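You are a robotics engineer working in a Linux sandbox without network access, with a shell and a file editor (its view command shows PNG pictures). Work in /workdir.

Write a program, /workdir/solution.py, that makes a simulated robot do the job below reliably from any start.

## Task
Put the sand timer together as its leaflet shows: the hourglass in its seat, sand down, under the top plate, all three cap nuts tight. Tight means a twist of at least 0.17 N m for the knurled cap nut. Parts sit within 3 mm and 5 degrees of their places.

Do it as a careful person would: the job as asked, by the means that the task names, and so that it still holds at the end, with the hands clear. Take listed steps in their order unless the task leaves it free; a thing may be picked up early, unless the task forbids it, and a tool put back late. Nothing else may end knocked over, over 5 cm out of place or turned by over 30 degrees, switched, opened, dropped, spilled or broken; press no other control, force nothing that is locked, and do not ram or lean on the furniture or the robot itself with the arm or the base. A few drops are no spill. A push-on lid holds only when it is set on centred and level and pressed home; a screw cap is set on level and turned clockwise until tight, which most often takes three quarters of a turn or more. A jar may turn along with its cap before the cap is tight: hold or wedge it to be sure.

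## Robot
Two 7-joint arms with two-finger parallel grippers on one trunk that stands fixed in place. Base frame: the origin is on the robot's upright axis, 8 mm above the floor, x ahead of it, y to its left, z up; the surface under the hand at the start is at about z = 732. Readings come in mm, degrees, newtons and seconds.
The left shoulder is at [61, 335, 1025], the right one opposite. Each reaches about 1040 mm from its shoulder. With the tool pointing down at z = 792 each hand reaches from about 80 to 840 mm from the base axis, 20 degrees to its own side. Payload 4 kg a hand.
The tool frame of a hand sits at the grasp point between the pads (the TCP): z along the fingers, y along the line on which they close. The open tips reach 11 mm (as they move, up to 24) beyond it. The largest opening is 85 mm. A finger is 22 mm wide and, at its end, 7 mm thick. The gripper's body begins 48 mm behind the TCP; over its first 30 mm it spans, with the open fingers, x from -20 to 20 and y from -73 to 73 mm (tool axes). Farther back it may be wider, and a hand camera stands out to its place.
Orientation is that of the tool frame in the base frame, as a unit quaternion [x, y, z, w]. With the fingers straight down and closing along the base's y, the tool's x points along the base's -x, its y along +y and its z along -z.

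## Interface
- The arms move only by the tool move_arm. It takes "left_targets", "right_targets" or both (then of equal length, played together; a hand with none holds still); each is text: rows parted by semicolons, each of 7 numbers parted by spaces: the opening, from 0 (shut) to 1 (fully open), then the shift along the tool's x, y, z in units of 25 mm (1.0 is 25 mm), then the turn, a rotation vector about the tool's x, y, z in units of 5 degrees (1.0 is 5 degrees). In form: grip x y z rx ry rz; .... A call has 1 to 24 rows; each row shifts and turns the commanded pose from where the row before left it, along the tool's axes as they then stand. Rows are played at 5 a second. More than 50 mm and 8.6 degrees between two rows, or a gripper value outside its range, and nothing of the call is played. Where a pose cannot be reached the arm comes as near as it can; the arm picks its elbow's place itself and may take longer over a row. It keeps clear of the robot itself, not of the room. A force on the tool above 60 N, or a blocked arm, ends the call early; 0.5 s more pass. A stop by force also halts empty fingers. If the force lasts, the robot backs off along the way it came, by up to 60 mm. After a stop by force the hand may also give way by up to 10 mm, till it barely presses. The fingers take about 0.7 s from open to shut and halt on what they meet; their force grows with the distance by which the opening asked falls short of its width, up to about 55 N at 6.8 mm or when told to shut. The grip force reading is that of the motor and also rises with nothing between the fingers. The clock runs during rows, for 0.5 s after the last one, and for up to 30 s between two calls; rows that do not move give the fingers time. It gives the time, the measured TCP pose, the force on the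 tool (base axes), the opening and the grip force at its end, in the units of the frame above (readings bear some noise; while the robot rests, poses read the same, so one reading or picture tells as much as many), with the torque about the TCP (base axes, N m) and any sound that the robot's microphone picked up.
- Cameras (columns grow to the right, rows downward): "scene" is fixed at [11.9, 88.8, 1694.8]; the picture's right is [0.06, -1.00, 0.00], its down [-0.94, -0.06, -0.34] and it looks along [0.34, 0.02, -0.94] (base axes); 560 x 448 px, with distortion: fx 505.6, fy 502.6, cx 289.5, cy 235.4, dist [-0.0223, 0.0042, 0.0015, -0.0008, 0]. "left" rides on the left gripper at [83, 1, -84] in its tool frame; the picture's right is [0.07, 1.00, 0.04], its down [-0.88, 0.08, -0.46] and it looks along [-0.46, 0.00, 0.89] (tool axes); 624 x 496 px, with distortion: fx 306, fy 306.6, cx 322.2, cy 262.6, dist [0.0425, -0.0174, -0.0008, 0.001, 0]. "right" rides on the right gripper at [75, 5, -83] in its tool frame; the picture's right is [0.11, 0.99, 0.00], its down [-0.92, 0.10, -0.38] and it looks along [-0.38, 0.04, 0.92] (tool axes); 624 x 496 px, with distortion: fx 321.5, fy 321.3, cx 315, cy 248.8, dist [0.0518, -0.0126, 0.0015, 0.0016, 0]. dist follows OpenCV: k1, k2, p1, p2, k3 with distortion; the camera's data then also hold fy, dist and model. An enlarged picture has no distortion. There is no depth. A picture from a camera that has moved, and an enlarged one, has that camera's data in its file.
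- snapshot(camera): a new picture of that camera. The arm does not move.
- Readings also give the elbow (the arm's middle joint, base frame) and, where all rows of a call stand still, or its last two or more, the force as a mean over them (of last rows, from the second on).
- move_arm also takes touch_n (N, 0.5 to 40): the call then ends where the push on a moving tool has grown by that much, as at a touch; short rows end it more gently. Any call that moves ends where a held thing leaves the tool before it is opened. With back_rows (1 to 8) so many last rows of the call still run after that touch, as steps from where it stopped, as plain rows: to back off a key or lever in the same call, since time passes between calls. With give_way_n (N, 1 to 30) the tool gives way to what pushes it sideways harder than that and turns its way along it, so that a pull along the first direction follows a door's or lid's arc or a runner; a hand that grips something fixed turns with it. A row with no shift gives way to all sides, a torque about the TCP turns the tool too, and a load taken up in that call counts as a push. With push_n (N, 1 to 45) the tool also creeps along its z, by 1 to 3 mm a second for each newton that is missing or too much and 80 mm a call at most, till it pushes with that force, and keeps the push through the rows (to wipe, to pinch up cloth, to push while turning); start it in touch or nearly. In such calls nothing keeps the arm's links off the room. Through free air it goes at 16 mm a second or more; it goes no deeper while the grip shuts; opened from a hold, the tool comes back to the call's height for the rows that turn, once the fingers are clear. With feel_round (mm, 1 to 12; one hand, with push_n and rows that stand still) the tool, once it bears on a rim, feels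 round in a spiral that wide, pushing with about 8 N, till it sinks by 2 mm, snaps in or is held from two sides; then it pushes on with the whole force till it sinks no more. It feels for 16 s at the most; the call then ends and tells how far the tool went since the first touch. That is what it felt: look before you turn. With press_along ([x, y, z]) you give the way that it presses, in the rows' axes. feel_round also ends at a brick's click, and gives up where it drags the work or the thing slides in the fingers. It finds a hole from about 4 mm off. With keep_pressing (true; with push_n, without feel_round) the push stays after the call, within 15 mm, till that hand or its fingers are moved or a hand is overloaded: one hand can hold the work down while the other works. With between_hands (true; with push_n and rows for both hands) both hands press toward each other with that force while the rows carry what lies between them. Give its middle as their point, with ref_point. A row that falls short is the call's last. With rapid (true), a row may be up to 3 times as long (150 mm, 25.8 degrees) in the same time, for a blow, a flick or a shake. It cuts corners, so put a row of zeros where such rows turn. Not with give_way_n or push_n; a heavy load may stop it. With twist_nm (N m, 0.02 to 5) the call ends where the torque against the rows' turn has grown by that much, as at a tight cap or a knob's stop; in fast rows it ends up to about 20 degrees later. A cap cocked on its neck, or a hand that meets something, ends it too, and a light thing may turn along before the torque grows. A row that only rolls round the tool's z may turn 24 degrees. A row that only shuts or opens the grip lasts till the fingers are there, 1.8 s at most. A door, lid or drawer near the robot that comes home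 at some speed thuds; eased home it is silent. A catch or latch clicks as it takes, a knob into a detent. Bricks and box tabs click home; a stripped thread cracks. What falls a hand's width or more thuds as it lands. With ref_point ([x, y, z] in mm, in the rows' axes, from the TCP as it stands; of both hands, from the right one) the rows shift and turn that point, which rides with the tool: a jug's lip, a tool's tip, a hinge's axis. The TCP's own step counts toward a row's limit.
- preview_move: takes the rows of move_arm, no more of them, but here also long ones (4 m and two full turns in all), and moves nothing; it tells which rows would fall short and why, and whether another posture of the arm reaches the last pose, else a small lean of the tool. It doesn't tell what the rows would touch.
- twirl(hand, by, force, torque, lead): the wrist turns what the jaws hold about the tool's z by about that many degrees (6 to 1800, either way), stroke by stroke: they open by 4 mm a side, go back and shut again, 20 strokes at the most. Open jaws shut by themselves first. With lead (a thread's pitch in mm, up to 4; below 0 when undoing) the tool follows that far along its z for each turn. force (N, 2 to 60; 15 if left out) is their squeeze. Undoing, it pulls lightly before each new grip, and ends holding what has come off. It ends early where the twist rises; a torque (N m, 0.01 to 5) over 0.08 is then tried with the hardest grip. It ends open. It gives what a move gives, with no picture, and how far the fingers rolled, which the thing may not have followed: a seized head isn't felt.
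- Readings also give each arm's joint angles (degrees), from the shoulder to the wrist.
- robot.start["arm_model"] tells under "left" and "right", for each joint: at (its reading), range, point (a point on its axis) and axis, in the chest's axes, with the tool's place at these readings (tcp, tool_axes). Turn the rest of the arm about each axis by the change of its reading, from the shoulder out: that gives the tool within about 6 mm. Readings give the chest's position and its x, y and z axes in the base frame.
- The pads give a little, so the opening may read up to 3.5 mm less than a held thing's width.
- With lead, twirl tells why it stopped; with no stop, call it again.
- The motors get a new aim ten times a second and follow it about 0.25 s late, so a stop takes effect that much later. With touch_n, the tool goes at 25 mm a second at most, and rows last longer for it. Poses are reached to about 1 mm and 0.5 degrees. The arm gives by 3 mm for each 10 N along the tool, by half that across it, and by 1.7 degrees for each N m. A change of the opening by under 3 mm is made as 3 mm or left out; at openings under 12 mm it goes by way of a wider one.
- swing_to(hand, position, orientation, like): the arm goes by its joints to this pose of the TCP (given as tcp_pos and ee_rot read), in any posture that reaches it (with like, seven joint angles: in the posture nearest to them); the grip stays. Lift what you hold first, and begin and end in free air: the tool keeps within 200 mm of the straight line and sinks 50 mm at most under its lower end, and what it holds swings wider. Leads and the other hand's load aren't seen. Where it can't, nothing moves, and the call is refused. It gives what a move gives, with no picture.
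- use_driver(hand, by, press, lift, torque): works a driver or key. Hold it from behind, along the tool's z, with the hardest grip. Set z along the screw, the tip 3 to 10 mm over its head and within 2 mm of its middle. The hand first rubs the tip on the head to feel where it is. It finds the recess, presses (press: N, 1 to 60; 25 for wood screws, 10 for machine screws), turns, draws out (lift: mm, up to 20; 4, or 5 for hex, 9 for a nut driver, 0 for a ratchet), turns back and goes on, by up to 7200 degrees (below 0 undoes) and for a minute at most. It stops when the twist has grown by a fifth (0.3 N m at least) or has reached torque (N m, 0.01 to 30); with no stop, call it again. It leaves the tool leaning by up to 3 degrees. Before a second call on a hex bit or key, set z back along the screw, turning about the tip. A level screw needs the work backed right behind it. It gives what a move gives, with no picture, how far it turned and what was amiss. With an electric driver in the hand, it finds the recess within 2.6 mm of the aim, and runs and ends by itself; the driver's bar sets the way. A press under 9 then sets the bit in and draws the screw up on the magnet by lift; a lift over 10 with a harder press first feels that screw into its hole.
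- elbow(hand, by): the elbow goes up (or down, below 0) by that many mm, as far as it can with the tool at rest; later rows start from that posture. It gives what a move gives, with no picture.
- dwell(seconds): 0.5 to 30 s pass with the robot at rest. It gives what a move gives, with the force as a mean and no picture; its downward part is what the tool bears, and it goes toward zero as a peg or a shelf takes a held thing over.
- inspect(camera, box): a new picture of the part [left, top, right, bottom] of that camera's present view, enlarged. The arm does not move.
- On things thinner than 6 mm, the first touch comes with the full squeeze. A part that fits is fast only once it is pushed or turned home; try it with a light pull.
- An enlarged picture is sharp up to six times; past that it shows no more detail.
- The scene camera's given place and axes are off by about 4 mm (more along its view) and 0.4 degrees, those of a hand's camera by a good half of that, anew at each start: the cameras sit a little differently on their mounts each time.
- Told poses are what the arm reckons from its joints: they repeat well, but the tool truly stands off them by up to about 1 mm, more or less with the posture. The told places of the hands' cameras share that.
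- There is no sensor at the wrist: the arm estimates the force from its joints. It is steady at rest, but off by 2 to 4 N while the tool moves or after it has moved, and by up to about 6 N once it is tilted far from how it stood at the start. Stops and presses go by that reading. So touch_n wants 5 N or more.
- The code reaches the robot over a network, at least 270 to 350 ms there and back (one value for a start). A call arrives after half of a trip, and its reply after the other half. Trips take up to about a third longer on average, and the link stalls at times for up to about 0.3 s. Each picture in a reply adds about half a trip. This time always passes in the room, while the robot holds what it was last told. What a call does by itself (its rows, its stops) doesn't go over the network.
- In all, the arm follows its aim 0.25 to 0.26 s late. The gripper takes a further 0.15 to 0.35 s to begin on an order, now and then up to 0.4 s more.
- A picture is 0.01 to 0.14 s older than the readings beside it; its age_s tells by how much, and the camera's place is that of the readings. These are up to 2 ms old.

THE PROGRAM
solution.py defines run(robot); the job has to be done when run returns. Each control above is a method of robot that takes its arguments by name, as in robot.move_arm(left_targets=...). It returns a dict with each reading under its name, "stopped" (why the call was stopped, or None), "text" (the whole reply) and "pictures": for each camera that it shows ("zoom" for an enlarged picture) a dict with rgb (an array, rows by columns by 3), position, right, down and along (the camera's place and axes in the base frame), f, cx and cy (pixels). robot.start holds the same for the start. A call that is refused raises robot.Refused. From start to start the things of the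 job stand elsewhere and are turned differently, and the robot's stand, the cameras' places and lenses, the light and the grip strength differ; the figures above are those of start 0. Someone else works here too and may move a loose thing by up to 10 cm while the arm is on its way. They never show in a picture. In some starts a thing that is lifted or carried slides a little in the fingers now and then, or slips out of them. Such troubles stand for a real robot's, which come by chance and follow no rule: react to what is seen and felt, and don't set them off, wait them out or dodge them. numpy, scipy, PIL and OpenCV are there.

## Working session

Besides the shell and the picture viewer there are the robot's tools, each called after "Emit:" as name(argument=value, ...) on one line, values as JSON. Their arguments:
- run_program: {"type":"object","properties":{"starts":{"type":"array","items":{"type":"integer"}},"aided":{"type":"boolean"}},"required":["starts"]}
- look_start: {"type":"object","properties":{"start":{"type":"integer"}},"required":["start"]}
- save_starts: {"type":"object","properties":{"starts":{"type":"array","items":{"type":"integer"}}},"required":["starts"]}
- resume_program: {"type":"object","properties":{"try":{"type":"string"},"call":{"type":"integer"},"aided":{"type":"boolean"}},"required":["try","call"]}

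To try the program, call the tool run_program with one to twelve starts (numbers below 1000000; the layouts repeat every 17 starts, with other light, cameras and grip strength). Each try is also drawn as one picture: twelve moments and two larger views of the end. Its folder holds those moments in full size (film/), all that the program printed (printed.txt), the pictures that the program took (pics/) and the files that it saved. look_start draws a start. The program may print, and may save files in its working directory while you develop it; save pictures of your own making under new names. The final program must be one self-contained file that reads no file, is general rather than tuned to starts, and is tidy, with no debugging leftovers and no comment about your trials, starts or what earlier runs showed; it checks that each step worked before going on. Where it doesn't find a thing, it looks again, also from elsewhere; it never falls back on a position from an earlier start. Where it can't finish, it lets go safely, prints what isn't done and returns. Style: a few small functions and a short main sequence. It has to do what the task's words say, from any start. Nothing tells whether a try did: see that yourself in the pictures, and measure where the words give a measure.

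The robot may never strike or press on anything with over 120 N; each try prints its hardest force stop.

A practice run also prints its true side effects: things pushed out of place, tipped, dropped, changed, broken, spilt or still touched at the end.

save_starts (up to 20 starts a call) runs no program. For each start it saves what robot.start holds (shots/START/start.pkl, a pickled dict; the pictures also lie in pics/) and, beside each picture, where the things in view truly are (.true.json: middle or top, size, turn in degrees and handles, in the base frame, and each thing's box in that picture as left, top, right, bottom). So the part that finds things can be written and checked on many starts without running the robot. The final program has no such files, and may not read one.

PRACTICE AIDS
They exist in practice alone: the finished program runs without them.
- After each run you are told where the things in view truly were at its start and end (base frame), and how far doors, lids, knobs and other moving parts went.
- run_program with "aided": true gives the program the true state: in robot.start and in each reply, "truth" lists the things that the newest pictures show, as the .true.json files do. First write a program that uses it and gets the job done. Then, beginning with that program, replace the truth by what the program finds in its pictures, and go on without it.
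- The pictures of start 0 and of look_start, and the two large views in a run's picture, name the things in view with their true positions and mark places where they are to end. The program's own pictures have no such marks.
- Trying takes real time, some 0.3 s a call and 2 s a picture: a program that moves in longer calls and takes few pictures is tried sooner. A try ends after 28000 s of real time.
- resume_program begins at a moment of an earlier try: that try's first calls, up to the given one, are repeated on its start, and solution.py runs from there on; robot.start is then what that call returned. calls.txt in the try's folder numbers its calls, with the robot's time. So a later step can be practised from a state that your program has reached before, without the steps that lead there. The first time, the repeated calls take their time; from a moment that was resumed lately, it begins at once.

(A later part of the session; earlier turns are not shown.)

```bash
cd /workdir && cat dev/p0*.py dev/p1*.py dev/p4*.py
```

```text
"""Assemble the sand timer: hourglass into its seat, top plate on, three cap nuts tight.

Lengths are in mm and angles in degrees. Poses are 4 x 4 matrices in the base frame.
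"""
import itertools
from dataclasses import dataclass
from functools import partial

import cv2
import numpy as np
from numpy.linalg import inv, norm
from scipy.ndimage import distance_transform_edt, gaussian_filter1d, map_coordinates, maximum_filter1d, uniform_filter1d
from scipy.spatial import KDTree
from scipy.spatial.transform import Rotation

TABLE_GUESS = 740.0    # where the search begins; the true height is measured
TIP = 23.5             # the nearly shut fingertips lie this far beyond the TCP
WRIST = 309.0          # the wrist's centre lies this far behind the TCP
FULL_OPEN = 85.0
EMPTY = 8.0            # jaws that shut farther than this hold no part
ROWS = 24              # the most that one call takes
CRUISE = 245.0         # TCP height over the table that clears the frame
CLUTTER = 100.0        # things that are not part of the job are taken to be this high
TOUCH, BUMP = 6, 10    # N: a touch that is looked for, and one that is not expected
PITCH = 0.8
ATTEMPTS = 24
PATIENCE = 9000.0      # seconds after which no new attempt is begun
TORQUES = (0.25,) * 5 + (0.22, 0.2, 0.19)   # N m, round by round: less where the pads slip, but over the 0.17 asked for
UP = np.array([0.0, 0.0, 1.0])


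class Trouble(Exception):
    """A step did not go as planned."""


# ---------------------------------------------------------------- geometry

def toward(angle):
    return np.array([np.cos(np.radians(angle)), np.sin(np.radians(angle)), 0.0])


def bearing(vector):
    return np.degrees(np.arctan2(vector[1], vector[0]))


def apart(points, place):
    """Level distance."""
    return norm((points - place)[..., :2], axis=-1)


def wrap(angle, period=360.0):
    return (angle + period / 2) % period - period / 2


def rigid(shift=(0, 0, 0), turn=(0, 0, 0)):
    pose = np.eye(4)
    pose[:3, :3] = Rotation.from_rotvec(turn, degrees=True).as_matrix()
    pose[:3, 3] = shift
    return pose


def apply(pose, points):
    return np.asarray(points, float) @ pose[:3, :3].T + pose[:3, 3]


def between(first, second):
    """Shift and turn that lead from one pose to another, in the axes of the first."""
    step = inv(first) @ second
    return step[:3, 3], Rotation.from_matrix(step[:3, :3]).as_rotvec(degrees=True)


def raised(pose, by):
    return rigid(UP * by) @ pose


def at_height(pose, z):
    return raised(pose, z - pose[2, 3])


def backed(pose, by):
    return pose @ rigid((0, 0, -by))


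def hand_pose(point, heading, lean=0.0):
    """Fingers down, camera on the side of `heading`; `lean` swings the fingers that way."""
    return rigid(point, UP * heading) @ rigid(turn=(180, 0, 0)) @ rigid(turn=(0, lean, 0))


def heading_of(pose):
    return bearing(pose[:3, 1]) + 90


def lean_of(pose):
    return np.degrees(np.arctan2(pose[2, 0], -pose[2, 2]))


# ---------------------------------------------------------------- models

def lathe(*profile, at=(0, 0)):
    """A convex solid as its level circles (x, y, z, radius), from pairs of height and radius."""
    return [(at[0], at[1], z, radius) for z, radius in profile]


def plate_arm(angle):
    corners = [out * toward(angle) + side * toward(angle + 90) for out in (18, 43) for side in (-2, 2)]
    return [circle for at in corners for circle in lathe((0, 7.5), (11.6, 7.5), (12.6, 6.5), at=at)]


def rings(circles, count):
    ring = np.array([toward(angle) for angle in np.arange(count) * 360 / count])
    return np.vstack([(x, y, z) + radius * ring for x, y, z, radius in circles])


@dataclass(eq=False)
class Kind:
    """A kind of part at scale 1, with its origin at the middle of its underside."""
    name: str
    pieces: list           # convex solids of wood, brass or sand
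    sections: tuple        # heights at which it is told from other things
    three_fold: bool       # else it is round
    width: float = 0       # between the fingers
    grasps: tuple = ()     # how far down the fingers may come
    sink: float = 0        # how far it goes down onto or into its place
    bore: tuple = ()       # the hole in its underside: its radius and the least contrast of its rim
    glass: tuple = ()      # clear solids, which matter only as obstacles

    def __post_init__(self):
        self.outlines = [rings(piece, 48) for piece in self.pieces]
        self.surface = np.vstack([rings(np.linspace(low, high, 2 + int(norm(np.subtract(high, low)) / 8)), 16)
                                  for piece in (*self.pieces, *self.glass) for low, high in zip(piece, piece[1:])])
        self.height = self.surface[:, 2].max()


POST_ANGLES = (0, 120, 240)
POSTS = [40 * toward(angle) for angle in POST_ANGLES]
SEAT, BASE_TOP, WAIST, SHOULDER, PLATE_TOP, STUD_TIP = 12.4, 17.2, 77.0, 138.7, 151.3, 159.0

FRAME = Kind("frame", [lathe((3, 53.3), (13.5, 53.3), (BASE_TOP, 49))]
             + [lathe((BASE_TOP, 4.5), (SHOULDER, 4.5), at=post) for post in POSTS]
             + [lathe((SHOULDER, 2.35), (157.3, 2.35), (STUD_TIP, 1), at=post) for post in POSTS],
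             sections=(9, 9, 60, 90, 120), three_fold=True, width=9.0)
HOURGLASS = Kind("hourglass", [lathe((118.8, 13.5), (128.7, 13.5), (130, 12.7)), lathe((0, 13.5), (11, 13.5)),
                               lathe((11, 12), (18, 18.4), (26.2, 20.7), (28.7, 21.1))],
                 sections=(25, 124), three_fold=False, width=26.2, grasps=(UP * 119.5,), sink=BASE_TOP - SEAT,
                 glass=(lathe((11, 13), (30, 22), (45, 18), (65, 4)), lathe((65, 4), (85, 18), (100, 22), (119, 13))))
PLATE = Kind("top plate", [lathe((0, 22.2), (11.6, 22.2), (12.6, 21.2))] + [plate_arm(angle) for angle in POST_ANGLES],
             sections=(6,), three_fold=True, width=19.2, grasps=tuple(post + UP * 2.5 for post in POSTS),
             sink=STUD_TIP - SHOULDER, bore=(14.5, 0.1))
NUT = Kind("cap nut", [lathe((0, 6.6), (3.1, 6.6)),
                       lathe((3, 6.6), (3.9, 10.65), (12.3, 10.65), (14.6, 8), (16, 4), (16.4, 0.1))],
           sections=(8,), three_fold=False, width=20.6, grasps=(UP * 3,), sink=3, bore=(3, 0.3))


@dataclass(eq=False)
class Part:
    kind: Kind
    local: np.ndarray       # its pose on its carrier, or in the base frame if it has none
    scale: float = 1.0
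    carrier: object = None  # the arm that holds it, or the frame that it sits on

    @property
    def pose(self):
        return self.carrier.pose @ self.local if self.carrier else self.local

    @property
    def place(self):
        return self.pose[:3, 3]

    @property
    def yaw(self):
        return bearing(self.pose[:3, 0])

    @property
    def upright(self):
        """1 if it stands, 0 if it lies on its side and -1 if it is upside down."""
        return round(self.pose[2, 2])

    @property
    def middle(self):
        return self.at(UP * self.kind.height / 2)

    @property
    def surface(self):
        return self.at(self.kind.surface)

    @property
    def foot(self):
        return np.append(self.middle[:2], self.surface[:, 2].min())

    def at(self, points):
        return apply(self.pose, self.scale * np.asarray(points))

    def hand_to(self, carrier):
        self.local = inv(carrier.pose) @ self.pose if carrier else self.pose
        self.carrier = carrier


def resting(kind, scale, place, turned):
    """A part, turned as this pose is, that rests on a place."""
    part = Part(kind, turned, scale)
    return Part(kind, rigid(place - (part.place if kind is FRAME else part.foot)) @ turned, scale)


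def standing(kind):
    return [rigid(turn=UP * yaw) for yaw in range(0, 120, 6 if kind.three_fold else 120)]


def lying(step):
    return [rigid(turn=UP * yaw) @ rigid(turn=(0, -90, 0)) for yaw in range(0, 360, step)]


def hand_boxes(opening):
    """The hand as boxes (middle, half size) in the tool frame. Its camera sees the first seven."""
    fingers = [((0, side * (opening / 2 + y), z), half) for side in (1, -1) for y, z, half in
               ((3.8, 2.5, (11, 3.8, 21)), (6.5, -3, (11, 6.5, 15)), (15, -32, (19, 15, 14)))]
    body = [((0, 0, -65), (20, 68, 20)), ((0, 0, -170), (25, 38, 95)), ((0, 0, -170), (38, 25, 95))]
    camera = [((24, 0, -103), (79, 20, 25)), ((58, 0, -155), (22, 48, 20))]
    wrist = [((0, 0, -310), (50, 50, 55))]
    return np.array(fingers + body + camera + wrist)


def clearance(poses, opening, points):
    """How near the hand comes to the points in any of these poses."""
    boxes = hand_boxes(opening)
    local = np.vstack([apply(inv(pose), points) for pose in poses])
    return norm(np.maximum(abs(local[:, None] - boxes[:, 0]) - boxes[:, 1], 0), axis=-1).min()


# ---------------------------------------------------------------- arms

class Arm:
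    """One arm with its gripper and camera."""

    def __init__(self, robot, side):
        start = robot.start
        self.robot, self.side, self.reading = robot, side, start
        self.sign = 1 if side == "left" else -1
        self.shoulder = np.add(start["chest position"], start["arm_model"][side]["point"][1])
        self.aim, self.opening, self.grasp_lean = self.pose, FULL_OPEN, 0
        self.camera_error = np.eye(4)
        self.first_view = View(start["pictures"][side], self)
        self.mount = inv(self.pose) @ self.first_view.told

    def read(self, name):
        return self.reading[f"{self.side}_{name}"]

    @property
    def pose(self):
        return rigid(self.read("tcp_pos"), Rotation.from_quat(self.read("ee_rot")).as_rotvec(degrees=True))

    @property
    def width(self):
        return self.read("gripper_width")

    def outward(self, place):
        return bearing(place - self.shoulder)

    def stretch(self, pose):
        """From the shoulder to the wrist."""
        return apply(pose, (0, 0, -WRIST)) - self.shoulder

    def twist(self, pose):
        """Roughly how far the last joint stands from its middle."""
        return wrap(heading_of(pose) - bearing(self.stretch(pose)))

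    def likes(self, pose, twist=125):
        stretch = self.stretch(pose)
        return norm(stretch[:2]) > 275 and norm(stretch) < 712 and abs(self.twist(pose)) <= twist

    def path(self, poses, step, turn=8.2):
        """Short steps along straight legs through the poses, turning the way that the wrist allows."""
        path, joint = [self.aim], -self.sign * self.read("joint angles")[6]
        twist = joint + wrap(self.twist(self.aim) - joint)
        for begin, goal in zip((self.aim, *poses), poses):
            spin = wrap(heading_of(goal) - heading_of(begin))
            twist += spin - wrap(bearing(self.stretch(goal)) - bearing(self.stretch(begin)))
            if abs(spin) > 5:
                spin, twist = spin + wrap(twist) - twist, wrap(twist)
            shift, tilt = goal[:3, 3] - begin[:3, 3], between(rigid(turn=UP * spin) @ begin, goal)[1]
            count = int(max(norm(shift) / step, np.hypot(spin, norm(tilt)) / turn)) + 1
            for share in np.arange(1, count + 1) / count:
                path.append(rigid(turn=UP * spin * share) @ begin @ rigid(turn=tilt * share))
                path[-1][:3, 3] = begin[:3, 3] + shift * share
        return path

    def targets(self, path):
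        steps = [between(first, second) for first, second in zip(path, path[1:])]
        rows = [(self.opening / FULL_OPEN, *shift / 25, *turn / 5) for shift, turn in steps]
        return {f"{self.side}_targets": "; ".join(" ".join(f"{value:.5f}" for value in row) for row in rows)}

    def reaches(self, *poses):
        path = self.path(poses, 35)
        path = [path[round(index)] for index in np.linspace(0, len(path) - 1, min(len(path), ROWS + 1))]
        return "short" not in self.robot.preview_move(**self.targets(path))["text"]

    def swing(self, pose, posture):
        position, quaternion = pose[:3, 3].tolist(), Rotation.from_matrix(pose[:3, :3]).as_quat().tolist()
        self.reading = self.robot.swing_to(hand=self.side, position=position, orientation=quaternion, like=posture)
        self.aim = self.pose if self.reading["stopped"] else pose

    def move(self, *poses, step=35.0, touch=None):
        """Go through the poses. With `touch` (N), stop at a touch and tell whether there was one."""
        path, options = self.path(poses, step), {"touch_n": touch} if touch else {}
        for first in range(0, len(path) - 1, ROWS):
            self.reading = self.robot.move_arm(**self.targets(path[first:first + ROWS + 1]), **options)
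            why = self.reading["stopped"]
            if why or "out of reach" in self.reading["text"]:
                self.aim = self.pose
                if touch and why and "as was asked" in why:
                    return True
                raise Trouble(f"the {self.side} arm did not arrive: {why or 'out of reach'}")
        self.aim = poses[-1]
        return False

    def guarded(self, *poses, step, touch=BUMP):
        if self.move(*poses, step=step, touch=touch):
            raise Trouble(f"the {self.side} hand met something on its way")

    def creep(self, *poses):
        """Go slowly through the poses, each leg making up for the error that the last one left."""
        for pose in poses:
            aim = pose @ inv(self.pose) @ self.aim
            self.guarded(backed(aim, 5), backed(aim, 2.5), aim, step=5)

    def feel(self, depth):
        """Go straight down until something is touched. Tells whether it was."""
        return self.move(raised(self.aim, -depth), step=max(1.5, depth / (ROWS - 1)), touch=TOUCH)

    def screw(self, angle, torque):
        """Turn what lies between the jaws clockwise. Tells whether it came tight."""
        self.reading = self.robot.twirl(hand=self.side, by=angle, force=20, torque=torque, lead=PITCH)
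        self.aim, self.opening = self.pose, self.width
        return "rose to the torque asked" in self.reading["text"]

    def jaws(self, opening):
        self.opening = opening
        self.move(*[self.aim] * 3)

    def snapshot(self):
        return View(self.robot.snapshot(camera=self.side)["pictures"][self.side], self)

    def close_up(self, points):
        """An enlarged picture that takes in the points."""
        lens = self.first_view
        pixels = lens.project(apply(lens.tool @ inv(self.pose), points))
        low, high = (np.clip(v, 0, lens.size) for v in (pixels.min(0), pixels.max(0)))
        half = lens.size / 2 * np.clip(np.max((high - low + 36) / lens.size), 1 / 6, 0.98)
        middle = np.clip((low + high) / 2, half, lens.size - half)
        box = [int(round(v)) for v in (*(middle - half), *(middle + half))]
        return View(self.robot.inspect(camera=self.side, box=box)["pictures"]["zoom"], self)
```

```bash
cd /workdir && cat dev/p5*.py dev/p6*.py; cat dev/stub111.py; cat dev/build.sh; cat dev/dbg.py
```

```text
# ---------------------------------------------------------------- the bench

STATIONS = (((360, 320, 90), (340, 120, 75), (560, 120, 75), (580, 320, 90)),
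            ((470, 440, 90), (300, 200, 40), (450, 10, 20), (610, 220, 20)))


class Bench:
    """What is known of the arms, the parts and their surroundings."""

    def __init__(self, robot):
        self.robot, self.arms = robot, [Arm(robot, "left"), Arm(robot, "right")]
        self.worker, self.helper = self.arms
        self.parts = [Part(kind, rigid(UP * TABLE_GUESS)) for kind in (FRAME, HOURGLASS, PLATE, NUT, NUT, NUT)]
        self.frame, self.hourglass, self.plate = self.parts[:3]
        self.views = self.leaflet = self.room = self.clutter = None
        self.measured, self.looked_everywhere, self.finished, self.missing = False, False, [], []
        self.ruled_out = np.zeros(GRID.shape[:2], bool)   # where a close look has shown no part

    @property
    def table(self):
        return self.frame.place[2]

    def load(self, arm):
        return next((part for part in self.parts if part.carrier is arm), None)

    def obstacles(self, but=None):
        parts = [part.surface for part in self.parts if part not in (but, *self.missing)]
        return np.vstack([apply(self.leaflet, LEAFLET_FACE), self.clutter, *parts])

    def above(self, pose):
        return at_height(pose, max(pose[2, 3], self.table + CRUISE))

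    def approach(self, pose):
        """The way down to a pose, ending along its fingers."""
        return [at_height(backed(pose, 90), self.table + CRUISE), backed(pose, 80), backed(pose, 40), pose]


def lowest_pass(bench, arm, pose):
    """How low the hand can carry its load over the place of this pose."""
    load = bench.load(arm)
    points = bench.obstacles(but=load)
    points = points[np.argsort(apart(points, pose[:3, 3]))[:2500]]
    tree = KDTree(points)
    for z in bench.table + np.arange(CRUISE, 60, -15):
        lower = at_height(pose, z - 15)
        body = apply(lower @ load.local, load.scale * load.kind.surface[::3])
        if min(tree.query(body)[0].min(), body[:, 2].min() - bench.table, clearance([lower], arm.width, points)) < 25:
            break
    return z


def glass_route(bench, arm, goal):
    """The hourglass keeps off the frame, except to pass between two posts."""
    glass, frame = bench.hourglass, bench.frame
    start, end = (apply(pose @ glass.local, UP * glass.scale * HOURGLASS.height) for pose in (arm.aim, goal))
    first, last = (bearing(point - frame.place) for point in (start, end))
    points, radius, top = [start], 85 * frame.scale, bench.table + 180 * frame.scale
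    if apart(start, frame.place) < 35:
        points, first = [frame.place], last - wrap(last - frame.yaw - 60, 120)
    elif apart(end, frame.place) < 35:
        last = first - wrap(first - frame.yaw - 60, 120)
    if min(apart(np.linspace(start, end), frame.place)) < radius:
        points += [frame.place + radius * toward(first + turn) for turn in np.linspace(0, wrap(last - first), 7)]
    return [raised(arm.aim, top - start[2])] + [rigid((*point[:2], top) - end) @ goal for point in (*points, end)]


def route(bench, arm, goal):
    """The way to over a pose. A load is carried no higher than the things under it require."""
    load = bench.load(arm)
    if not load:
        return [bench.above(arm.aim), bench.above(goal)]
    if load.kind is HOURGLASS and (goal @ load.local)[2, 2] > 0.5:
        return glass_route(bench, arm, goal)
    path = arm.path([at_height(goal, arm.aim[2, 3])], 27, 16)
    heights = maximum_filter1d([lowest_pass(bench, arm, pose) for pose in path], 3)
    return [at_height(pose, z) for pose, z in zip(path, heights)]


def travel(bench, arm, goal):
    """Go to over a pose; with a load more slowly, and with care where the way leads down."""
    way = route(bench, arm, goal)
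    if bench.load(arm):
        descends = np.diff([pose[2, 3] for pose in (arm.aim, *way)]).min() < -10
        arm.guarded(*way, step=14, touch=1.5 * BUMP if descends else None)
    else:
        arm.move(*way)


def park(bench, arm):
    """Bring an arm aside and into its easiest posture."""
    place = hand_pose((380, arm.sign * 520, TABLE_GUESS + 340), arm.sign * 60)
    if not np.allclose(arm.aim, place):
        arm.move(bench.above(arm.aim))
        arm.move(place if arm.reaches(place) else raised(arm.aim, 40))
        arm.swing(place, [-25, 8, 5, 91, 0, 80, -30])


def make_way(bench, arm):
    park(bench, next(other for other in bench.arms if other is not arm))


def locate(bench, arm, part, slack=None, reach=6):
    """Take a close look at a part and correct its pose."""
    before, view = part.local, arm.close_up(part.surface)
    if fit(part, [view], bench.parts, slack or level_slack(part, 4), reach, excuse=0.7) < 0.6:
        part.local = before
        raise Trouble(f"the {part.kind.name} is not where it was expected")
    return view


def free_spots(bench, arm, pose, near, turns=(0,), suits=lambda goal: True):
    """A hand's pose, brought from over the origin to roomy, bare spots that the worker can reach; best first."""
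    places, obstacles = GRID[::8, ::8].reshape(-1, 3) + UP * bench.table, bench.obstacles(but=bench.load(arm))
    room = np.minimum(bench.room[::8, ::8].ravel(), apart(places, bench.frame.place) - 90)
    score = np.minimum(room, 80) - apart(places, near) / 20
    usable = (room > 30) & (abs(apart(places, bench.worker.shoulder) - 470) < 140)
    for place, turn in itertools.product(places[usable][np.argsort(-score[usable])], turns):
        way = bench.approach(rigid(place, UP * (arm.outward(place) - arm.sign * turn)) @ pose)
        roomy = all(map(arm.likes, way)) and clearance(way, 45, obstacles) > 10
        if roomy and suits(way[-1]) and arm.reaches(*route(bench, arm, way[-1]), *way[1:]):
            yield way[-1]


def find_frame(bench):
    """Tells whether the survey's views show the frame."""
    frame, views, known = bench.frame, bench.views, bench.measured
    for trial in search(FRAME, standing(FRAME), views, bench.table, frame.scale, True):
        riders = [Part(part.kind, part.local, part.scale, trial) for part in bench.finished if part.kind is not NUT]
        if fit(trial, views, [trial, *riders], (10, 10, 0 if known else 10, 0, 0, 10), 10, resize=not known) > 0.6:
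            frame.local = rigid(trial.place, UP * (frame.yaw + wrap(trial.yaw - frame.yaw, 120)))
            frame.scale = trial.scale
            if not known:
                calibrate(frame, views)
            return True
    return False


def find_parts(bench):
    """Find the leaflet, the loose parts and the things around them in the survey's views.

    Once there are no more places to look from, a poor likeness will do: a close look decides about it later.
    """
    views, frame, scene = bench.views, bench.frame, [bench.frame, *bench.finished]
    bench.room, bench.missing = free_room(views, bench.table), []
    bench.leaflet = find_leaflet(bench.room, bench.table)
    depth, along, _ = np.moveaxis(apply(inv(bench.leaflet), GRID), -1, 0)
    beside = abs(along) > 215
    allowed, unknown = beside | (depth < 0), beside & (bench.room == 0) & (apart(GRID, frame.place) > 85)
    loose = [part for part in bench.parts[1:] if part not in bench.finished]
    for part in sorted(loose, key=lambda part: part.carrier is frame):
        found = find(part.kind, views, scene, allowed, 0.85)
        if not found and bench.looked_everywhere and part.carrier is not frame:
            found = find(part.kind, views, scene, allowed & ~bench.ruled_out, 0.68)
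        if found:
            part.local, part.scale, part.carrier = found.local, found.scale, None
            allowed &= KDTree(part.surface[:, :2]).query(GRID[..., :2], distance_upper_bound=8)[0] > 8
            unknown &= apart(GRID, part.middle) > 85
        elif part.carrier is not frame:
            bench.missing.append(part)
    if norm(bench.hourglass.place - frame.at(UP * SEAT)) < 3:
        bench.hourglass.local, bench.hourglass.carrier = rigid(UP * SEAT * frame.scale), frame
    bench.clutter = GRID[::8, ::8][unknown[::8, ::8]] + UP * (bench.table + CLUTTER)


def survey(bench):
    """Look over the table with both hands; where something is missing, from more places."""
    bench.views = []
    for stations in STATIONS:
        for arm in bench.arms:
            make_way(bench, arm)
            arm.opening = FULL_OPEN
            for x, y, heading in stations:
                travel(bench, arm, hand_pose((x, arm.sign * y, TABLE_GUESS + 335), arm.sign * heading))
                bench.views.append(arm.snapshot())
        bench.looked_everywhere = stations is STATIONS[-1]
        if find_frame(bench):
            find_parts(bench)
            if not bench.missing or bench.looked_everywhere:
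                return
    raise Trouble("the frame was not found")


def touch_height(bench, arm, pose):
    """How high the shut fingertips stand when they touch what lies at about this pose; the lower of two tries."""
    arm.opening, heights = 0, []
    travel(bench, arm, pose)
    for _ in range(2):
        arm.creep(raised(pose, 16))
        if not arm.feel(34):
            raise Trouble(f"the {arm.side} hand felt nothing under it")
        heights.append(arm.pose[2, 3] - TIP)
        arm.move(raised(pose, 25))
    return min(heights)


def measure(bench):
    """Let the nearer hand look at the frame from all round and feel the heights of a stud and of the table."""
    frame = bench.frame
    bench.worker, bench.helper = sorted(bench.arms, key=lambda arm: apart(arm.shoulder, frame.place))
    arm, views = bench.worker, []
    outward = arm.outward(frame.place)
    make_way(bench, arm)
    for turn, height in ((115, 150), (0, 150), (-120, 150), (-120, 55), (0, 55), (115, 55)):
        heading = outward + arm.sign * turn
        aside = 25 * toward(heading if height < 100 else outward)
        arm.move(hand_pose(frame.at(UP * STUD_TIP) + UP * height - aside, heading))
        views.append(locate(bench, arm, frame))
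    calibrate(frame, views)
    stud = frame.at(POSTS[0] + UP * STUD_TIP) + 3.5 * toward(outward + 90)
    top = touch_height(bench, arm, hand_pose(stud + UP * TIP, outward))
    spot = next(free_spots(bench, arm, hand_pose(UP * TIP, 0), frame.place), None)
    if spot is None:
        raise Trouble("there is no free spot on the table")
    table = touch_height(bench, arm, spot)
    scale = (top - table) / STUD_TIP
    if abs(scale - frame.scale) > 0.025:
        raise Trouble("touch and sight do not agree on the frame's size")
    frame.local, frame.scale = at_height(frame.pose, table), scale
    calibrate(frame, views + [view for view in bench.views if view.arm is bench.helper], sized=True)
    bench.measured = True
    find_parts(bench)


# ---------------------------------------------------------------- handling

LEANS = (0, 15, -15, 30, 45)
QUARTER_TURN = {60: -30, -30: 60}   # taken at one lean and set down at the other, a part comes to lie on its next face
FOOT_GRASP = UP * -11.5             # lays the pads on the hourglass's lower cap


def examine(bench, part):
    """See on which face a loose part lies: from straight above if it has a bore, else at a slant."""
    if part in bench.missing:
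        raise Trouble(f"the {part.kind.name} was not found")
    arm = bench.worker if apart(part.middle, bench.worker.shoulder) < 740 else bench.helper
    heading = arm.outward(part.middle)
    distance = np.clip(apart(part.middle, arm.shoulder) + (-60 if part.kind.bore else 15), 280, 640)
    make_way(bench, arm)
    arm.opening = FULL_OPEN
    travel(bench, arm, at_height(hand_pose(arm.shoulder + distance * toward(heading), heading), bench.table))
    view, others = arm.close_up(part.surface), [other for other in bench.parts if other not in (part, *bench.missing)]
    trials = [resting(part.kind, part.scale, part.foot, turned) for turned in (part.pose, np.eye(4), *lying(30))]
    scores = [fit(trial, [view], [trial, *others], level_slack(trial, 4), 6) for trial in trials]
    if max(scores) < 0.75:
        bench.ruled_out |= apart(GRID, part.middle) < 25
        raise Trouble(f"the {part.kind.name} is not where it was expected")
    part.local = next(trial.pose for trial, score in zip(trials, scores) if score > max(scores) - 0.03)
    if part.kind.bore and part.upright == (1 if shows_bore(part, view) else -1):
        part.local = resting(part.kind, part.scale, part.foot, part.pose @ rigid(turn=(180, 0, 0))).pose


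def grasp_pose(bench, part, point, heading, lean):
    """The fingertips go as deep as they can while their corners stay above `point` and clear of the table."""
    def corner(angle):
        return 5 * np.cos(angle) + 11 * abs(np.sin(angle))

    axis = part.pose[:3, 2]
    slant = np.arccos(np.clip(-axis @ hand_pose(point, heading, lean)[:3, 2], 0, 1))
    pads = part.at(point) + axis * corner(slant)
    pads[2] = max(pads[2], bench.table + 2.5 + corner(np.radians(lean)))
    return backed(hand_pose(pads, heading, lean), TIP - 5)


def grasps(part):
    """Ways to take a part as (rank, point, heading, lean). For a tipped part, those that turn it up come first."""
    if not part.upright:
        grips = [(part.kind.grasps[0], bearing(part.pose[:3, 2]) + turn) for turn in (0, 180)]
    elif part.kind.three_fold:
        grips = [(point, bearing(part.place - part.at(point))) for point in part.kind.grasps]
    else:
        grips = [(part.kind.grasps[0], heading) for heading in range(0, 360, 15)]
    for point, heading in grips:
        top_ahead = round(toward(heading) @ part.pose[:3, 2])
        turning = () if part.upright == 1 else (-30 if top_ahead == 1 else 60,)
        for rank, lean in enumerate(turning + LEANS):
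            from_the_foot = part.kind is HOURGLASS and lean * top_ahead > 0
            yield rank, FOOT_GRASP if from_the_foot else point, heading, lean


def clear_grasps(bench, part, obstacles):
    """Arms with their ways to a part, best first: the worker from straight above, wherever that is clear."""
    options = []
    for rank, *grasp in grasps(part):
        way = bench.approach(grasp_pose(bench, part, *grasp))
        arms = [arm for arm in bench.arms if all(arm.likes(pose, 145) for pose in way)]
        room = clearance(way, part.kind.width * part.scale + 18, obstacles) if arms else 0
        for arm in arms if room > 2 else ():
            ease = min(room, 30) - abs(arm.twist(way[-1])) / 40
            options.append(((-min(room, 9), rank, arm is bench.helper, -ease), arm, way))
    return [option[1:] for option in sorted(options, key=lambda option: option[0])]


def plan_grasp(bench, part):
    for arm, way in clear_grasps(bench, part, bench.obstacles(but=part)):
        make_way(bench, arm)
        if arm.reaches(*way):
            return arm, way[-1]
    raise Trouble(f"there is no clear way to the {part.kind.name}")


def check_width(arm, kind, scale):
    if abs(arm.width - kind.width * scale) > 2.5:
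        raise Trouble(f"the {arm.side} hand has no proper hold of the {kind.name}")


def check_hold(bench, arm, part):
    """See how the part lies in the fingers."""
    check_width(arm, part.kind, part.scale)
    slack = {HOURGLASS: (2, 1, 0.5, 1, 3, 0), PLATE: (2, 1, 0.5, 0.5, 1, 1), NUT: (2, 1, 0, 0, 0, 0)}
    locate(bench, arm, part, slack[part.kind], reach=4)


def pick(bench, arm, part, pose):
    """Take a part, looking at it once more from close by, and lift it a little."""
    turn = (heading_of(pose) + 180 - part.yaw) * part.upright
    part.local = part.pose @ rigid(turn=UP * (turn - wrap(turn, 120) * part.kind.three_fold))
    grip = inv(part.pose) @ pose
    arm.opening = part.kind.width * part.scale + 18
    travel(bench, arm, bench.approach(pose)[0])
    arm.creep(*bench.approach(pose)[1:3])
    locate(bench, arm, part)
    arm.creep(*[backed(part.pose @ grip, gap) for gap in (20, 6, 0)])
    arm.jaws(0)
    check_width(arm, part.kind, part.scale)
    part.hand_to(arm)
    arm.grasp_lean = round(lean_of(pose))
    arm.move(raised(arm.aim, 8), backed(raised(arm.aim, 8), 42), step=10)
    check_width(arm, part.kind, part.scale)


def let_go(bench, arm):
    """Lower a load until it rests on something, open a little and leave along the fingers, or else upward."""
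    part = bench.load(arm)
    if part:
        if arm.width > EMPTY:
            arm.feel(part.foot[2] - bench.table + 18)
        part.hand_to(None)
    arm.jaws(min(arm.width + 11, FULL_OPEN))
    distance = np.clip(bench.table + CRUISE - arm.pose[2, 3], 0, 80)
    away = backed(arm.aim, distance)
    arm.move(away if arm.reaches(away) else raised(arm.aim, distance), step=8)


def set_down(bench, arm):
    """Put a held part on a free spot, or else straight down; a part taken for it gets its quarter turn."""
    def leaves_room_to_turn(goal):
        ways = clear_grasps(bench, Part(part.kind, goal @ part.local, part.scale), bench.obstacles(but=part))
        return any(round(lean_of(way[-1])) in QUARTER_TURN for _, way in ways[:1])

    part, lean = bench.load(arm), arm.grasp_lean
    laid = resting(part.kind, part.scale, 0, (hand_pose(UP, 0, QUARTER_TURN.get(lean, lean)) @ part.local).round())
    turns = (0, 60, -60) if laid.upright == 1 and abs(lean) < 30 else (70, -70, 40, -40)
    spots = partial(free_spots, bench, arm, laid.pose @ inv(part.local), part.middle, turns)
    goals = itertools.chain(spots(suits=leaves_room_to_turn) if laid.upright < 1 else (), spots())
    goal = next(goals, raised(arm.aim, bench.table - part.foot[2]))
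    bench.room[apart(GRID, goal[:3, 3]) < 50] = 0
    travel(bench, arm, goal)
    arm.creep(raised(goal, 20))
    rest = goal @ part.local
    let_go(bench, arm)
    part.local = rest


def fetch(bench, part):
    """Get a part upright into the worker's upright hand, first moving it nearer or turning it up if need be."""
    for _ in range(6):
        examine(bench, part)
        level = part.pose[2, 2] > 0.998 and part.foot[2] < bench.table + 6
        arm, pose = plan_grasp(bench, part)
        pick(bench, arm, part, pose)
        if level and arm is bench.worker and arm.grasp_lean == 0:
            return
        set_down(bench, arm)
    raise Trouble(f"the {part.kind.name} could not be taken upright")


def stub(robot):
    np.set_printoptions(precision=1, suppress=True)
    for c in ('left', 'right'):
        if c not in robot.start['pictures']: robot.start['pictures'][c] = robot.snapshot(camera=c)['pictures'][c]
    bench = Bench(robot); f = bench.frame
    f.local, f.scale, bench.measured = rigid((530.6, -41.2, 743.9), UP * 276), 1.031, True
    bench.helper, bench.worker = bench.arms; arm = bench.worker; arm.opening = 0
    for p, z in zip(bench.parts[1:3], (SEAT, SHOULDER)):
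        p.local, p.scale, p.carrier = rigid(UP * z * f.scale), f.scale, f; bench.finished.append(p)
    for p, at in zip(bench.parts[3:], ((0, 0), (385, 29), (330, -211))): p.local, p.scale = rigid((*at, 743.9)), f.scale
    nut = bench.parts[3]; nut.local = rigid(arm.pose[:3, 3] - UP * 27, UP * (heading_of(arm.pose) + 180)); nut.hand_to(arm)
    bench.leaflet, bench.clutter = rigid((660, -77, 744), UP * 7), np.array([[352, 207, 800.]])
    bench.room = np.where(apart(GRID, np.array([400, -100, 0])) < 60, 60., 0)
    for a, e in zip(bench.arms, ERRS): a.camera_error = np.array(e)
    return bench, arm, nut
ERRS = [[[0.9999714034305648, -0.006019268688722064, -0.004578288496764708, -0.07760260025005922], [0.006018771120504585, 0.9999818795358943, -0.0001224502304566472, 1.2018574700333686], [0.004578942596890454, 9.489105821446379e-05, 0.9999895120851925, 1.6489639511842613], [0.0, 0.0, 0.0, 1.0]], [[0.9999882507367548, 0.004824242404451645, -0.00047441929582959353, -1.3297363382264051], [-0.00482507159781238, 0.9999868060930326, -0.001762476647087901, 0.3634647470606394], [0.00046591042180780374, 0.0017647450463555727, 0.9999983342998127, -7.301662356975385], [0.0, 0.0, 0.0, 1.0]]]
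#!/bin/bash
cd /workdir && cat dev/p[0-9]*.py "$@" > solution.py && python3 -c "import ast;ast.parse(open('solution.py').read())" && wc -l solution.py


# ======== debugging wrapper (development only)
import pickle, time, traceback
_run = run
def log(*a):
    with open('log.txt', 'a') as f: f.write(' '.join(map(str, a)) + '\n')
_fit = fit
def fit(part, views, scene, slack, reach, *a, **k):
    b = part.local; q = _fit(part, views, scene, slack, reach, *a, **k); d = between(b, part.local)
    if traceback.extract_stack()[-2].name == '<listcomp>' or traceback.extract_stack()[-2].name == 'examine': EX.append('%.2f' % q); return q
    if len(views) > 1 and q < 0.6: return q
    log('   FIT', part.kind.name, 'held' if isinstance(part.carrier, Arm) else '', len(views), 'q%.2f' % q, 'd', d[0], d[1], 'at', part.local[:3, 3], '%.1f' % part.yaw, 's%.3f' % part.scale)
    return q
EX = []
_examine, _bore = examine, shows_bore
def shows_bore(*a):
    c = _bore(*a); EX.append('bore %.3f' % c); return c
def examine(bench, part):
    EX.clear()
    try: _examine(bench, part)
    finally: log('   EXAM', part.kind.name, 'up', part.upright, part.middle, 'axis', part.pose[:3, 2], *EX)
_cal = calibrate
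def calibrate(frame, views, *a, **k):
    q = _cal(frame, views, *a, **k); log('   CAL', frame.place, '%.1f s%.3f' % (frame.yaw, frame.scale), *between(np.eye(4), views[-1].arm.camera_error)); return q
_creep, _feel = Arm.creep, Arm.feel
def creep(self, *poses):
    for p in poses:
        _creep(self, p); self.last = p; log('   ERR', *between(p, self.pose))
def feel(self, depth):
    r = _feel(self, depth); log('   FEEL', *between(self.last, self.pose)); return r
Arm.creep, Arm.feel = creep, feel
_print = print
def print(*a): log('PRINT', *a); _print(*a)
class Spy:
    def __init__(s, robot):
        for c in ('left', 'right'):
            if c not in robot.start['pictures']: robot.start['pictures'][c] = robot.snapshot(camera=c)['pictures'][c]
        s.r = robot; s.start = robot.start; s.Refused = robot.Refused; s.rec = [('start', {}, s.slim(robot.start))]
    def slim(s, r):
        r = dict(r); r['pictures'] = {c: {k: (v if k != 'rgb' else int(np.asarray(v).sum())) for k, v in p.items()} for c, p in r.get('pictures', {}).items()}
        return r
    def __getattr__(s, name):
        def call(**kw):
            who = [f.name for f in traceback.extract_stack()[:-1]]
            who = '>'.join(w for w in dict.fromkeys(who[len(who) - who[::-1].index('run'):]) if not w.startswith('<') and w not in ('attempt', 'move', 'install', 'fetch'))
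            try: r = getattr(s.r, name)(**kw)
            except s.Refused as e:
                s.rec.append((name, kw, str(e))); log(len(s.rec) - 1, who, name, 'REFUSED', e); raise
            s.rec.append((name, kw, s.slim(r)))
            side = kw.get('hand') or ('left' if 'left_targets' in kw else 'right')
            extra = [l[:150].replace("the force on the tool changed by as much as was asked; the commanded pose now lies on the row's line, as far along as", 'TOUCH') for l in r['text'].split('\n') if not l.startswith(('left_', 'right_', 'chest', 't:', 'right joints', 'left joints'))]
            if 't' in r:
                g = lambda k: r[side + '_' + k]
                R = Rotation.from_quat(g('ee_rot')).as_matrix()
                log(len(s.rec) - 1, who, side[0], 't%.0f' % r['t'], g('tcp_pos'), 'h%.1f l%.1f' % (wrap(heading_of(R)), np.degrees(np.arctan2(R[2, 0], -R[2, 2]))), 'F', g('wrist_force'), 'w', g('gripper_width'), g('grip_force'), 'q7', g('joint angles')[6], 'ez', g('elbow')[2], *extra)
            else: log(len(s.rec) - 1, who, name, *(extra if name == 'preview_move' else []))
            return r
        return call
def run(robot):
    np.set_printoptions(precision=2, suppress=True, linewidth=200)
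    spy = Spy(robot); t = time.time()
    try: _run(spy)
    finally:
        log('real', time.time() - t, 'cpu', time.process_time())
        pickle.dump(spy.rec, open('rec.pkl', 'wb'))
```

```bash
cd /workdir && md5sum solution.py && cat dev/line.py && cat dev/ed.py && cat dev/lg.sh && ls runs | tail -25
```

```text
9464fedb47bd28d60887c48bcace1cca  solution.py


def run(robot):
    np.set_printoptions(precision=2, suppress=True)
    robot.start['pictures']['left'] = robot.snapshot(camera='left')['pictures']['left']
    arm = Arm(robot, 'left'); rng = np.random.default_rng(2); R = {}
    for trial in range(14):
        goal = hand_pose((rng.uniform(380, 560), rng.uniform(200, 330), rng.uniform(930, 950)), rng.uniform(-50, 50))
        err = lambda: apart(arm.pose[:3, 3], goal[:3, 3])
        for mode in ('old', 0.3, 0.6):
            arm.move(rigid((4, 0, 24)) @ goal, raised(goal, 24), step=10); arm.creep(raised(goal, 17), raised(goal, 11))
            if mode == 'old':
                arm.move(raised(arm.aim, -12), step=1.5, touch=6); R.setdefault(mode, []).append(err())
            else:
                for k in range(8):
                    e = (goal - arm.pose)[:3, 3] * mode
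                    arm.move(rigid((*e[:2], -1.5)) @ arm.aim)
                    if k > 5: R.setdefault(mode, []).append(err())
    for m, v in R.items(): print(m, np.percentile(v, [25, 50, 75, 90, 100]))
def sub(f,*pairs):
    f='/workdir/dev/'+f; s=open(f).read()
    for a,b in pairs:
        assert a in s,(f,a)
        s=s.replace(a,b)
    open(f,'w').write(s)
def block(f,start,end,new):
    f='/workdir/dev/'+f; s=open(f).read(); a=s.index(start); b=s.index(end,a+1) if end else len(s)
    open(f,'w').write(s[:a]+new+s[b:])
#!/bin/bash
grep -v "inspect$\|snapshot$" /workdir/runs/$1/log.txt | sed 's/  */ /g; s/\[ /[/g; s/ \]/]/g'
034_start98
035_start51
035_start57
035_start80
035_start82
035_start91
035_start98
036_start91
037_start102
037_start103
037_start104
037_start105
037_start106
037_start107
037_start108
037_start109
037_start110
037_start111
037_start112
037_start113
038_start111
039_start111
040_start111
041_start111
042_start91
```

```bash
cd /workdir && cat dev/p2*.py dev/p3*.py
```

```text
# ---------------------------------------------------------------- pictures

def table_colour(rgb):
    """The table is the greenest of the large, lit surfaces."""
    pixels = rgb[::4, ::4].reshape(-1, 3)
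    lit = pixels[pixels.min(1) >= 0.5 * np.percentile(pixels.min(1), 85)] + 1
    tint = lit[:, 1] / lit[:, 0]
    return np.median(lit[tint >= np.percentile(tint, 60)], 0)


class View:
    """One picture of a hand's camera, with where the camera and the hand stood."""

    def __init__(self, picture, arm):
        self.arm, self.tool, self.opening = arm, arm.pose, arm.width
        self.rgb = np.asarray(picture["rgb"], np.float32)
        self.colour = self.rgb / table_colour(self.rgb)
        self.excess = self.colour @ np.float32([1, -0.85, -0.15])
        self.warmth = self.excess / np.maximum(self.colour.sum(-1) + 0.3, 1.5)
        self.told = np.eye(4)
        self.told[:3] = np.transpose([picture[k] for k in ("right", "down", "along", "position")])
        self.focal = np.array([picture["f"], picture.get("fy", picture["f"])])
        self.centre = np.array([picture["cx"], picture["cy"]])
        self.dist = picture.get("dist", np.zeros(5))
        self.size = np.array(self.rgb.shape[1::-1])
        self.solid = np.where(self.cover([]), np.nan, np.clip((self.warmth - 0.04) / 0.05, 0, 1))

    def project(self, points):
        local = apply(inv(self.told @ self.arm.camera_error), points)
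        depth = np.maximum(local[..., 2], 0.4 * np.hypot(local[..., 0], local[..., 1]) + 1)
        x, y = local[..., 0] / depth, local[..., 1] / depth
        k1, k2, p1, p2, _ = self.dist
        r2 = np.minimum(x * x + y * y, 2.5)
        gain = 1 + k1 * r2 + k2 * r2 * r2 + 2 * (p1 * y + p2 * x)
        return np.stack([x * gain + p2 * r2, y * gain + p1 * r2], -1) * self.focal + self.centre

    def sample(self, image, pixels):
        """The image at these pixels; nan outside."""
        return map_coordinates(image, [pixels[..., 1], pixels[..., 0]], np.float32, order=1, cval=np.nan)

    def pixels_per_mm(self, point):
        return self.focal[0] / norm(point - self.told[:3, 3])

    def cover(self, parts):
        """1 where the picture shows the hand or one of these parts."""
        corners = np.array(list(itertools.product((-1, 1), repeat=3)))
        clouds = [apply(self.tool, middle + corners * (half + 1)) for middle, half in hand_boxes(self.opening)[:7]]
        clouds += [part.at(cloud) for part in parts for cloud in part.kind.outlines]
        mask = np.zeros(self.warmth.shape, np.uint8)
        for cloud in clouds:
            cv2.fillConvexPoly(mask, cv2.convexHull(self.project(cloud).round().astype(np.int32)), 1)
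        return mask


# ---------------------------------------------------------------- measuring

def silhouette(part, view):
    """Evenly spaced model points on the outlines of a part's pieces, with their normals in the picture."""
    spacing = max(3.0, 1.2 * view.pixels_per_mm(part.place))
    points, normals = [], []
    for cloud in part.kind.outlines:
        pixels = view.project(part.at(cloud))
        hull = cv2.convexHull(pixels.astype(np.float32), returnPoints=False)[:, 0]
        hull = np.append(hull, hull[0])
        edges = np.diff(pixels[hull], axis=0)
        lengths = norm(edges, axis=1) + 1e-9
        ends = np.append(0, np.cumsum(lengths))
        marks = np.arange(0, ends[-1], spacing)
        points.append(np.transpose([np.interp(marks, ends, axis) for axis in cloud[hull].T]))
        normals.append((edges[:, ::-1] * (1, -1) / lengths[:, None])[np.searchsorted(ends, marks, "right") - 1])
    return np.vstack(points), np.vstack(normals)


def match_edges(part, view, cover, reach):
    """Pair the free stretches of a part's outline with warm-to-plain edges within `reach` mm.

    Also tells where an edge was found, and where none could be because all is warm there.
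    """
    points, normals = silhouette(part, view)
    pixels, zoom = view.project(part.at(points)), view.pixels_per_mm(part.place)
    free = sum(view.sample(cover, pixels + out * normals) for out in (2.5, 3 + 1.5 * zoom)) == 0
    points, normals, pixels = points[free], normals[free], pixels[free]
    span = max(2.5, reach * zoom)
    steps = np.arange(-span - 5, span + 5, 0.5)
    lines = pixels[:, None] + steps[:, None] * normals[:, None]
    slope = -gaussian_filter1d(view.sample(view.excess, lines), 2, order=1)
    warmth = uniform_filter1d(np.nan_to_num(view.sample(view.warmth, lines)), 5)
    inner, outer = np.roll(warmth, 6, 1), np.roll(warmth, -8, 1)
    valid = (abs(steps) <= span) & (outer < 0.065) & (inner > outer + 0.025)
    best = np.argmax(np.nan_to_num(slope) * valid * (2 - (steps / span) ** 2), 1)
    found = valid[np.arange(len(best)), best]
    hidden = ~found & (warmth[:, abs(steps - 1) < 3].min(1) > 0.065)
    return points, normals, pixels + steps[best, None] * normals, max(0.8, 0.3 * zoom), found, hidden


def adjust(change, slack, parts, views, scene, reach):
    """Find the change, of about `slack` in size, that lays the parts' outlines on the pictures' edges.

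    Tells for each point of the outline whether it then has an edge under it, and whether it is hidden.
    """
    def misfit(amount):
        change(amount * slack)
        return np.concatenate([((view.project(part.at(points)) - edges) * normals).sum(1) / tolerance
                               for part, view, points, normals, edges, tolerance, *_ in pairs])

    amount, unit = np.zeros(len(slack)), np.eye(len(slack))
    for radius in np.geomspace(reach, 1.2, 6):
        covers = [view.cover(scene) for view in views]
        pairs = [(part, view, *match_edges(part, view, cover, radius))
                 for part in parts for view, cover in zip(views, covers)]
        found, hidden = np.hstack([pair[-2:] for pair in pairs])
        error, step = misfit(amount), np.zeros(len(slack))
        slopes = np.transpose([misfit(amount + 0.001 * nudge) - error for nudge in unit]) / 0.001
        for softness in (radius, radius, radius / 2, radius / 2, 1, 1):
            weight = 0.1 * found / (1 + ((error + slopes @ step) / max(softness, 1)) ** 2)
            step = -np.linalg.solve(slopes.T * weight @ slopes + unit, slopes.T * weight @ error + amount)
        amount += step
        error = misfit(amount)
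    return found & (abs(error) < 2.5), hidden


def moved(pose, change):
    return pose @ rigid(change[:3], change[3:6])


def fit(part, views, scene, slack, reach, resize=False, excuse=0.0):
    """Refine a part's pose; `slack` is the doubt in its three shifts and three turns.

    Gives the share of its outline that lies on edges; `excuse` is the share of hidden points left out of the count.
    """
    def change(by):
        part.local, part.scale = moved(pose, by), scale + by[6]

    pose, scale = part.local, part.scale
    riders = [other for other in scene if other.carrier is part]
    on_edge, hidden = adjust(change, (*slack, 0.05 * resize), [part] + riders, views, scene, reach)
    return on_edge.sum() / max(len(on_edge) - excuse * hidden.sum(), 12)


def level_slack(part, shift):
    """The slack of a part that can only slide and turn on a level face."""
    up = abs(part.pose[2, :3]).round()
    return (*shift * (1 - up), *10 * up)


def shows_bore(part, view):
    """Whether the upper face of a part shows the rim of the hole that belongs underneath."""
    radius, contrast = part.kind.bore
    circles = lathe(*[(part.kind.height / 2, radius + out) for out in np.arange(-1.5, 1.6, 0.2)])
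    pixels = view.project(part.middle + part.scale * rings(circles, 36))
    shade = view.sample(np.log(cv2.blur(view.rgb.sum(-1), (3, 3)) + 20), pixels).reshape(-1, 36)
    return np.median(abs(shade[3:] - shade[:-3]).max(0)) > contrast


def calibrate(frame, views, sized=False):
    """Find how the cameras sit on the hands, and with it the frame's pose, and its height and size unless `sized`."""
    def change(by):
        frame.local, frame.scale = moved(pose, by), scale + by[6]
        for arm, error, part in zip(arms, errors, by[7:].reshape(-1, 6)):
            arm.camera_error = moved(error, part)

    arms = list({view.arm.side: view.arm for view in views}.values())
    pose, scale, errors = frame.local, frame.scale, [arm.camera_error for arm in arms]
    slack = (10, 10, 0 if sized else 10, 0, 0, 10, 0 if sized else 0.05) + (1.5, 1.5, 2.5, 0.2, 0.2, 0.2) * len(arms)
    adjust(change, slack, [frame], views, [frame], 5)


# ---------------------------------------------------------------- searching the table

CELL = 2.5
LEAFLET_SLOPE = 1.96
LEAFLET_FACE = [(z / LEAFLET_SLOPE, y, z) for y in range(-225, 226, 15) for z in range(0, 271, 15)]
GRID = np.stack(np.meshgrid(np.arange(150, 950, CELL), np.arange(-500, 500, CELL), 0, indexing="ij"), -1)[:, :, 0]


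def layer(views, z):
    """How surely each cell of the grid holds something warm at this height: most views have to agree."""
    seen = np.sort([view.sample(view.solid, view.project(GRID + UP * z)) for view in views], 0)
    count = np.isfinite(seen).sum(0)
    return np.nan_to_num(np.take_along_axis(seen, count[None] // 4, 0)[0]) * (count > 1)


def stencil(part, height):
    """A filter that answers to the part's section at this height with nothing warm around it."""
    inside = np.zeros((65, 65), np.float32)
    for cloud in part.kind.outlines:
        points = part.at(cloud)
        if points[:, 2].min() < height < points[:, 2].max():
            corners = ((points[:, 1::-1] / CELL + 32) * 8).round().astype(np.int32)
            cv2.fillConvexPoly(inside, cv2.convexHull(corners), 1, shift=3)
    distance = distance_transform_edt(1 - inside) * CELL
    around, inside = (distance > 2.5) & (distance < 9), cv2.blur(inside, (3, 3)) ** 3
    return inside / inside.sum() - around / around.sum()


def search(kind, turns, views, floor, scale, allowed):
    """The likeliest poses of a kind of part that rests at this height, turned in one of these ways; best first."""
    guesses = [resting(kind, scale, UP * floor, turned) for turned in turns]
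    heights = guesses[0].at(np.outer(kind.sections, UP))[:, 2]
    layers = [layer(views, z) for z in heights]
    scores = allowed * np.mean([[cv2.filter2D(cells, -1, stencil(guess, z)) for guess in guesses]
                                for cells, z in zip(layers, heights)], 0)
    for _ in range(12 if kind is NUT else 5):
        which, *cell = np.unravel_index(scores.argmax(), scores.shape)
        place = GRID[tuple(cell)]
        yield Part(kind, rigid(place) @ guesses[which].pose, scale)
        scores[:, apart(GRID, place) < 16] = 0


def off_the_posts(glass, frame):
    """In the frame only the hourglass's cap shows well. One that is too near a post for the bulb means a lean."""
    cap = glass.at(UP * HOURGLASS.height)
    post = min(frame.at(POSTS), key=lambda post: apart(post, cap))
    if apart(post, cap) < 24.5 * glass.scale:
        glass.local = rigid(cap, 12 * toward(bearing(post - cap) + 90)) @ rigid(-cap) @ glass.local
    return glass


def find(kind, views, scene, allowed, least):
    """A part of this kind on the allowed cells, if one fits better than `least`: flat, propped up or in the frame."""
    frame = scene[0]
    table, inside = frame.place[2], apart(GRID, frame.place) < 58 * frame.scale
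    ways = [(turns, table, ~inside, 0) for turns in (standing(kind), lying(8))]
    if kind is HOURGLASS:
        ways += [(standing(kind), table + BASE_TOP * frame.scale, inside, (0, 0, 4, 0, 0, 0)),
                 (lying(8), table + 8, True, (8, 0, 0, 0, 12, 0))]
    if kind is PLATE:
        ways += [(standing(kind), table + 8, True, (0, 0, 8, 12, 12, 0))]
    best, found = least, None
    for turns, floor, zone, freedom in ways:
        for trial in search(kind, turns, views, floor, frame.scale, allowed & zone):
            score = fit(trial, views, [*scene, trial], np.add(level_slack(trial, 5), freedom), 6)
            if score > best and apart(GRID[allowed & zone], trial.middle).min(initial=np.inf) < CELL:
                best, found = score, off_the_posts(trial, frame) if zone is inside else trial
            if best > 0.93:
                return found
    return found


def free_room(views, table):
    """For each cell, the distance to the nearest one that does not look like bare table."""
    bare, seen = 0, 0
    for view in views:
        colour = cv2.blur(view.colour, (3, 3))
        plain = (np.ptp(colour, axis=-1) < 0.06) & (abs(colour.mean(-1) - 1) < 0.45)
        sample = view.sample(plain + 0 * view.solid, view.project(GRID + UP * table))
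        bare, seen = bare + np.nan_to_num(sample), seen + np.isfinite(sample)
    return CELL * distance_transform_edt(cv2.blur(bare / (seen + 0.5), (3, 3)) > 0.4)


def find_leaflet(room, table):
    """The middle of the leaflet's front edge, where the bare table ends, with x pointing into it."""
    offsets = GRID[:181, :181] - GRID[90, 90]
    yaws, scores = range(-30, 31, 2), []
    for yaw in yaws:
        across, along = offsets @ toward(yaw), abs(offsets @ toward(yaw + 90))
        footprint = (along < 212) * ((abs(across + 20) < 20) - 0.5 * (abs(across - 60) < 60))
        scores.append(cv2.filter2D(np.float32(room > 0), -1, footprint, borderType=cv2.BORDER_CONSTANT))
    which, *cell = np.unravel_index(np.argmax(scores), np.shape(scores))
    return rigid(GRID[tuple(cell)] + UP * table, UP * yaws[which])
```

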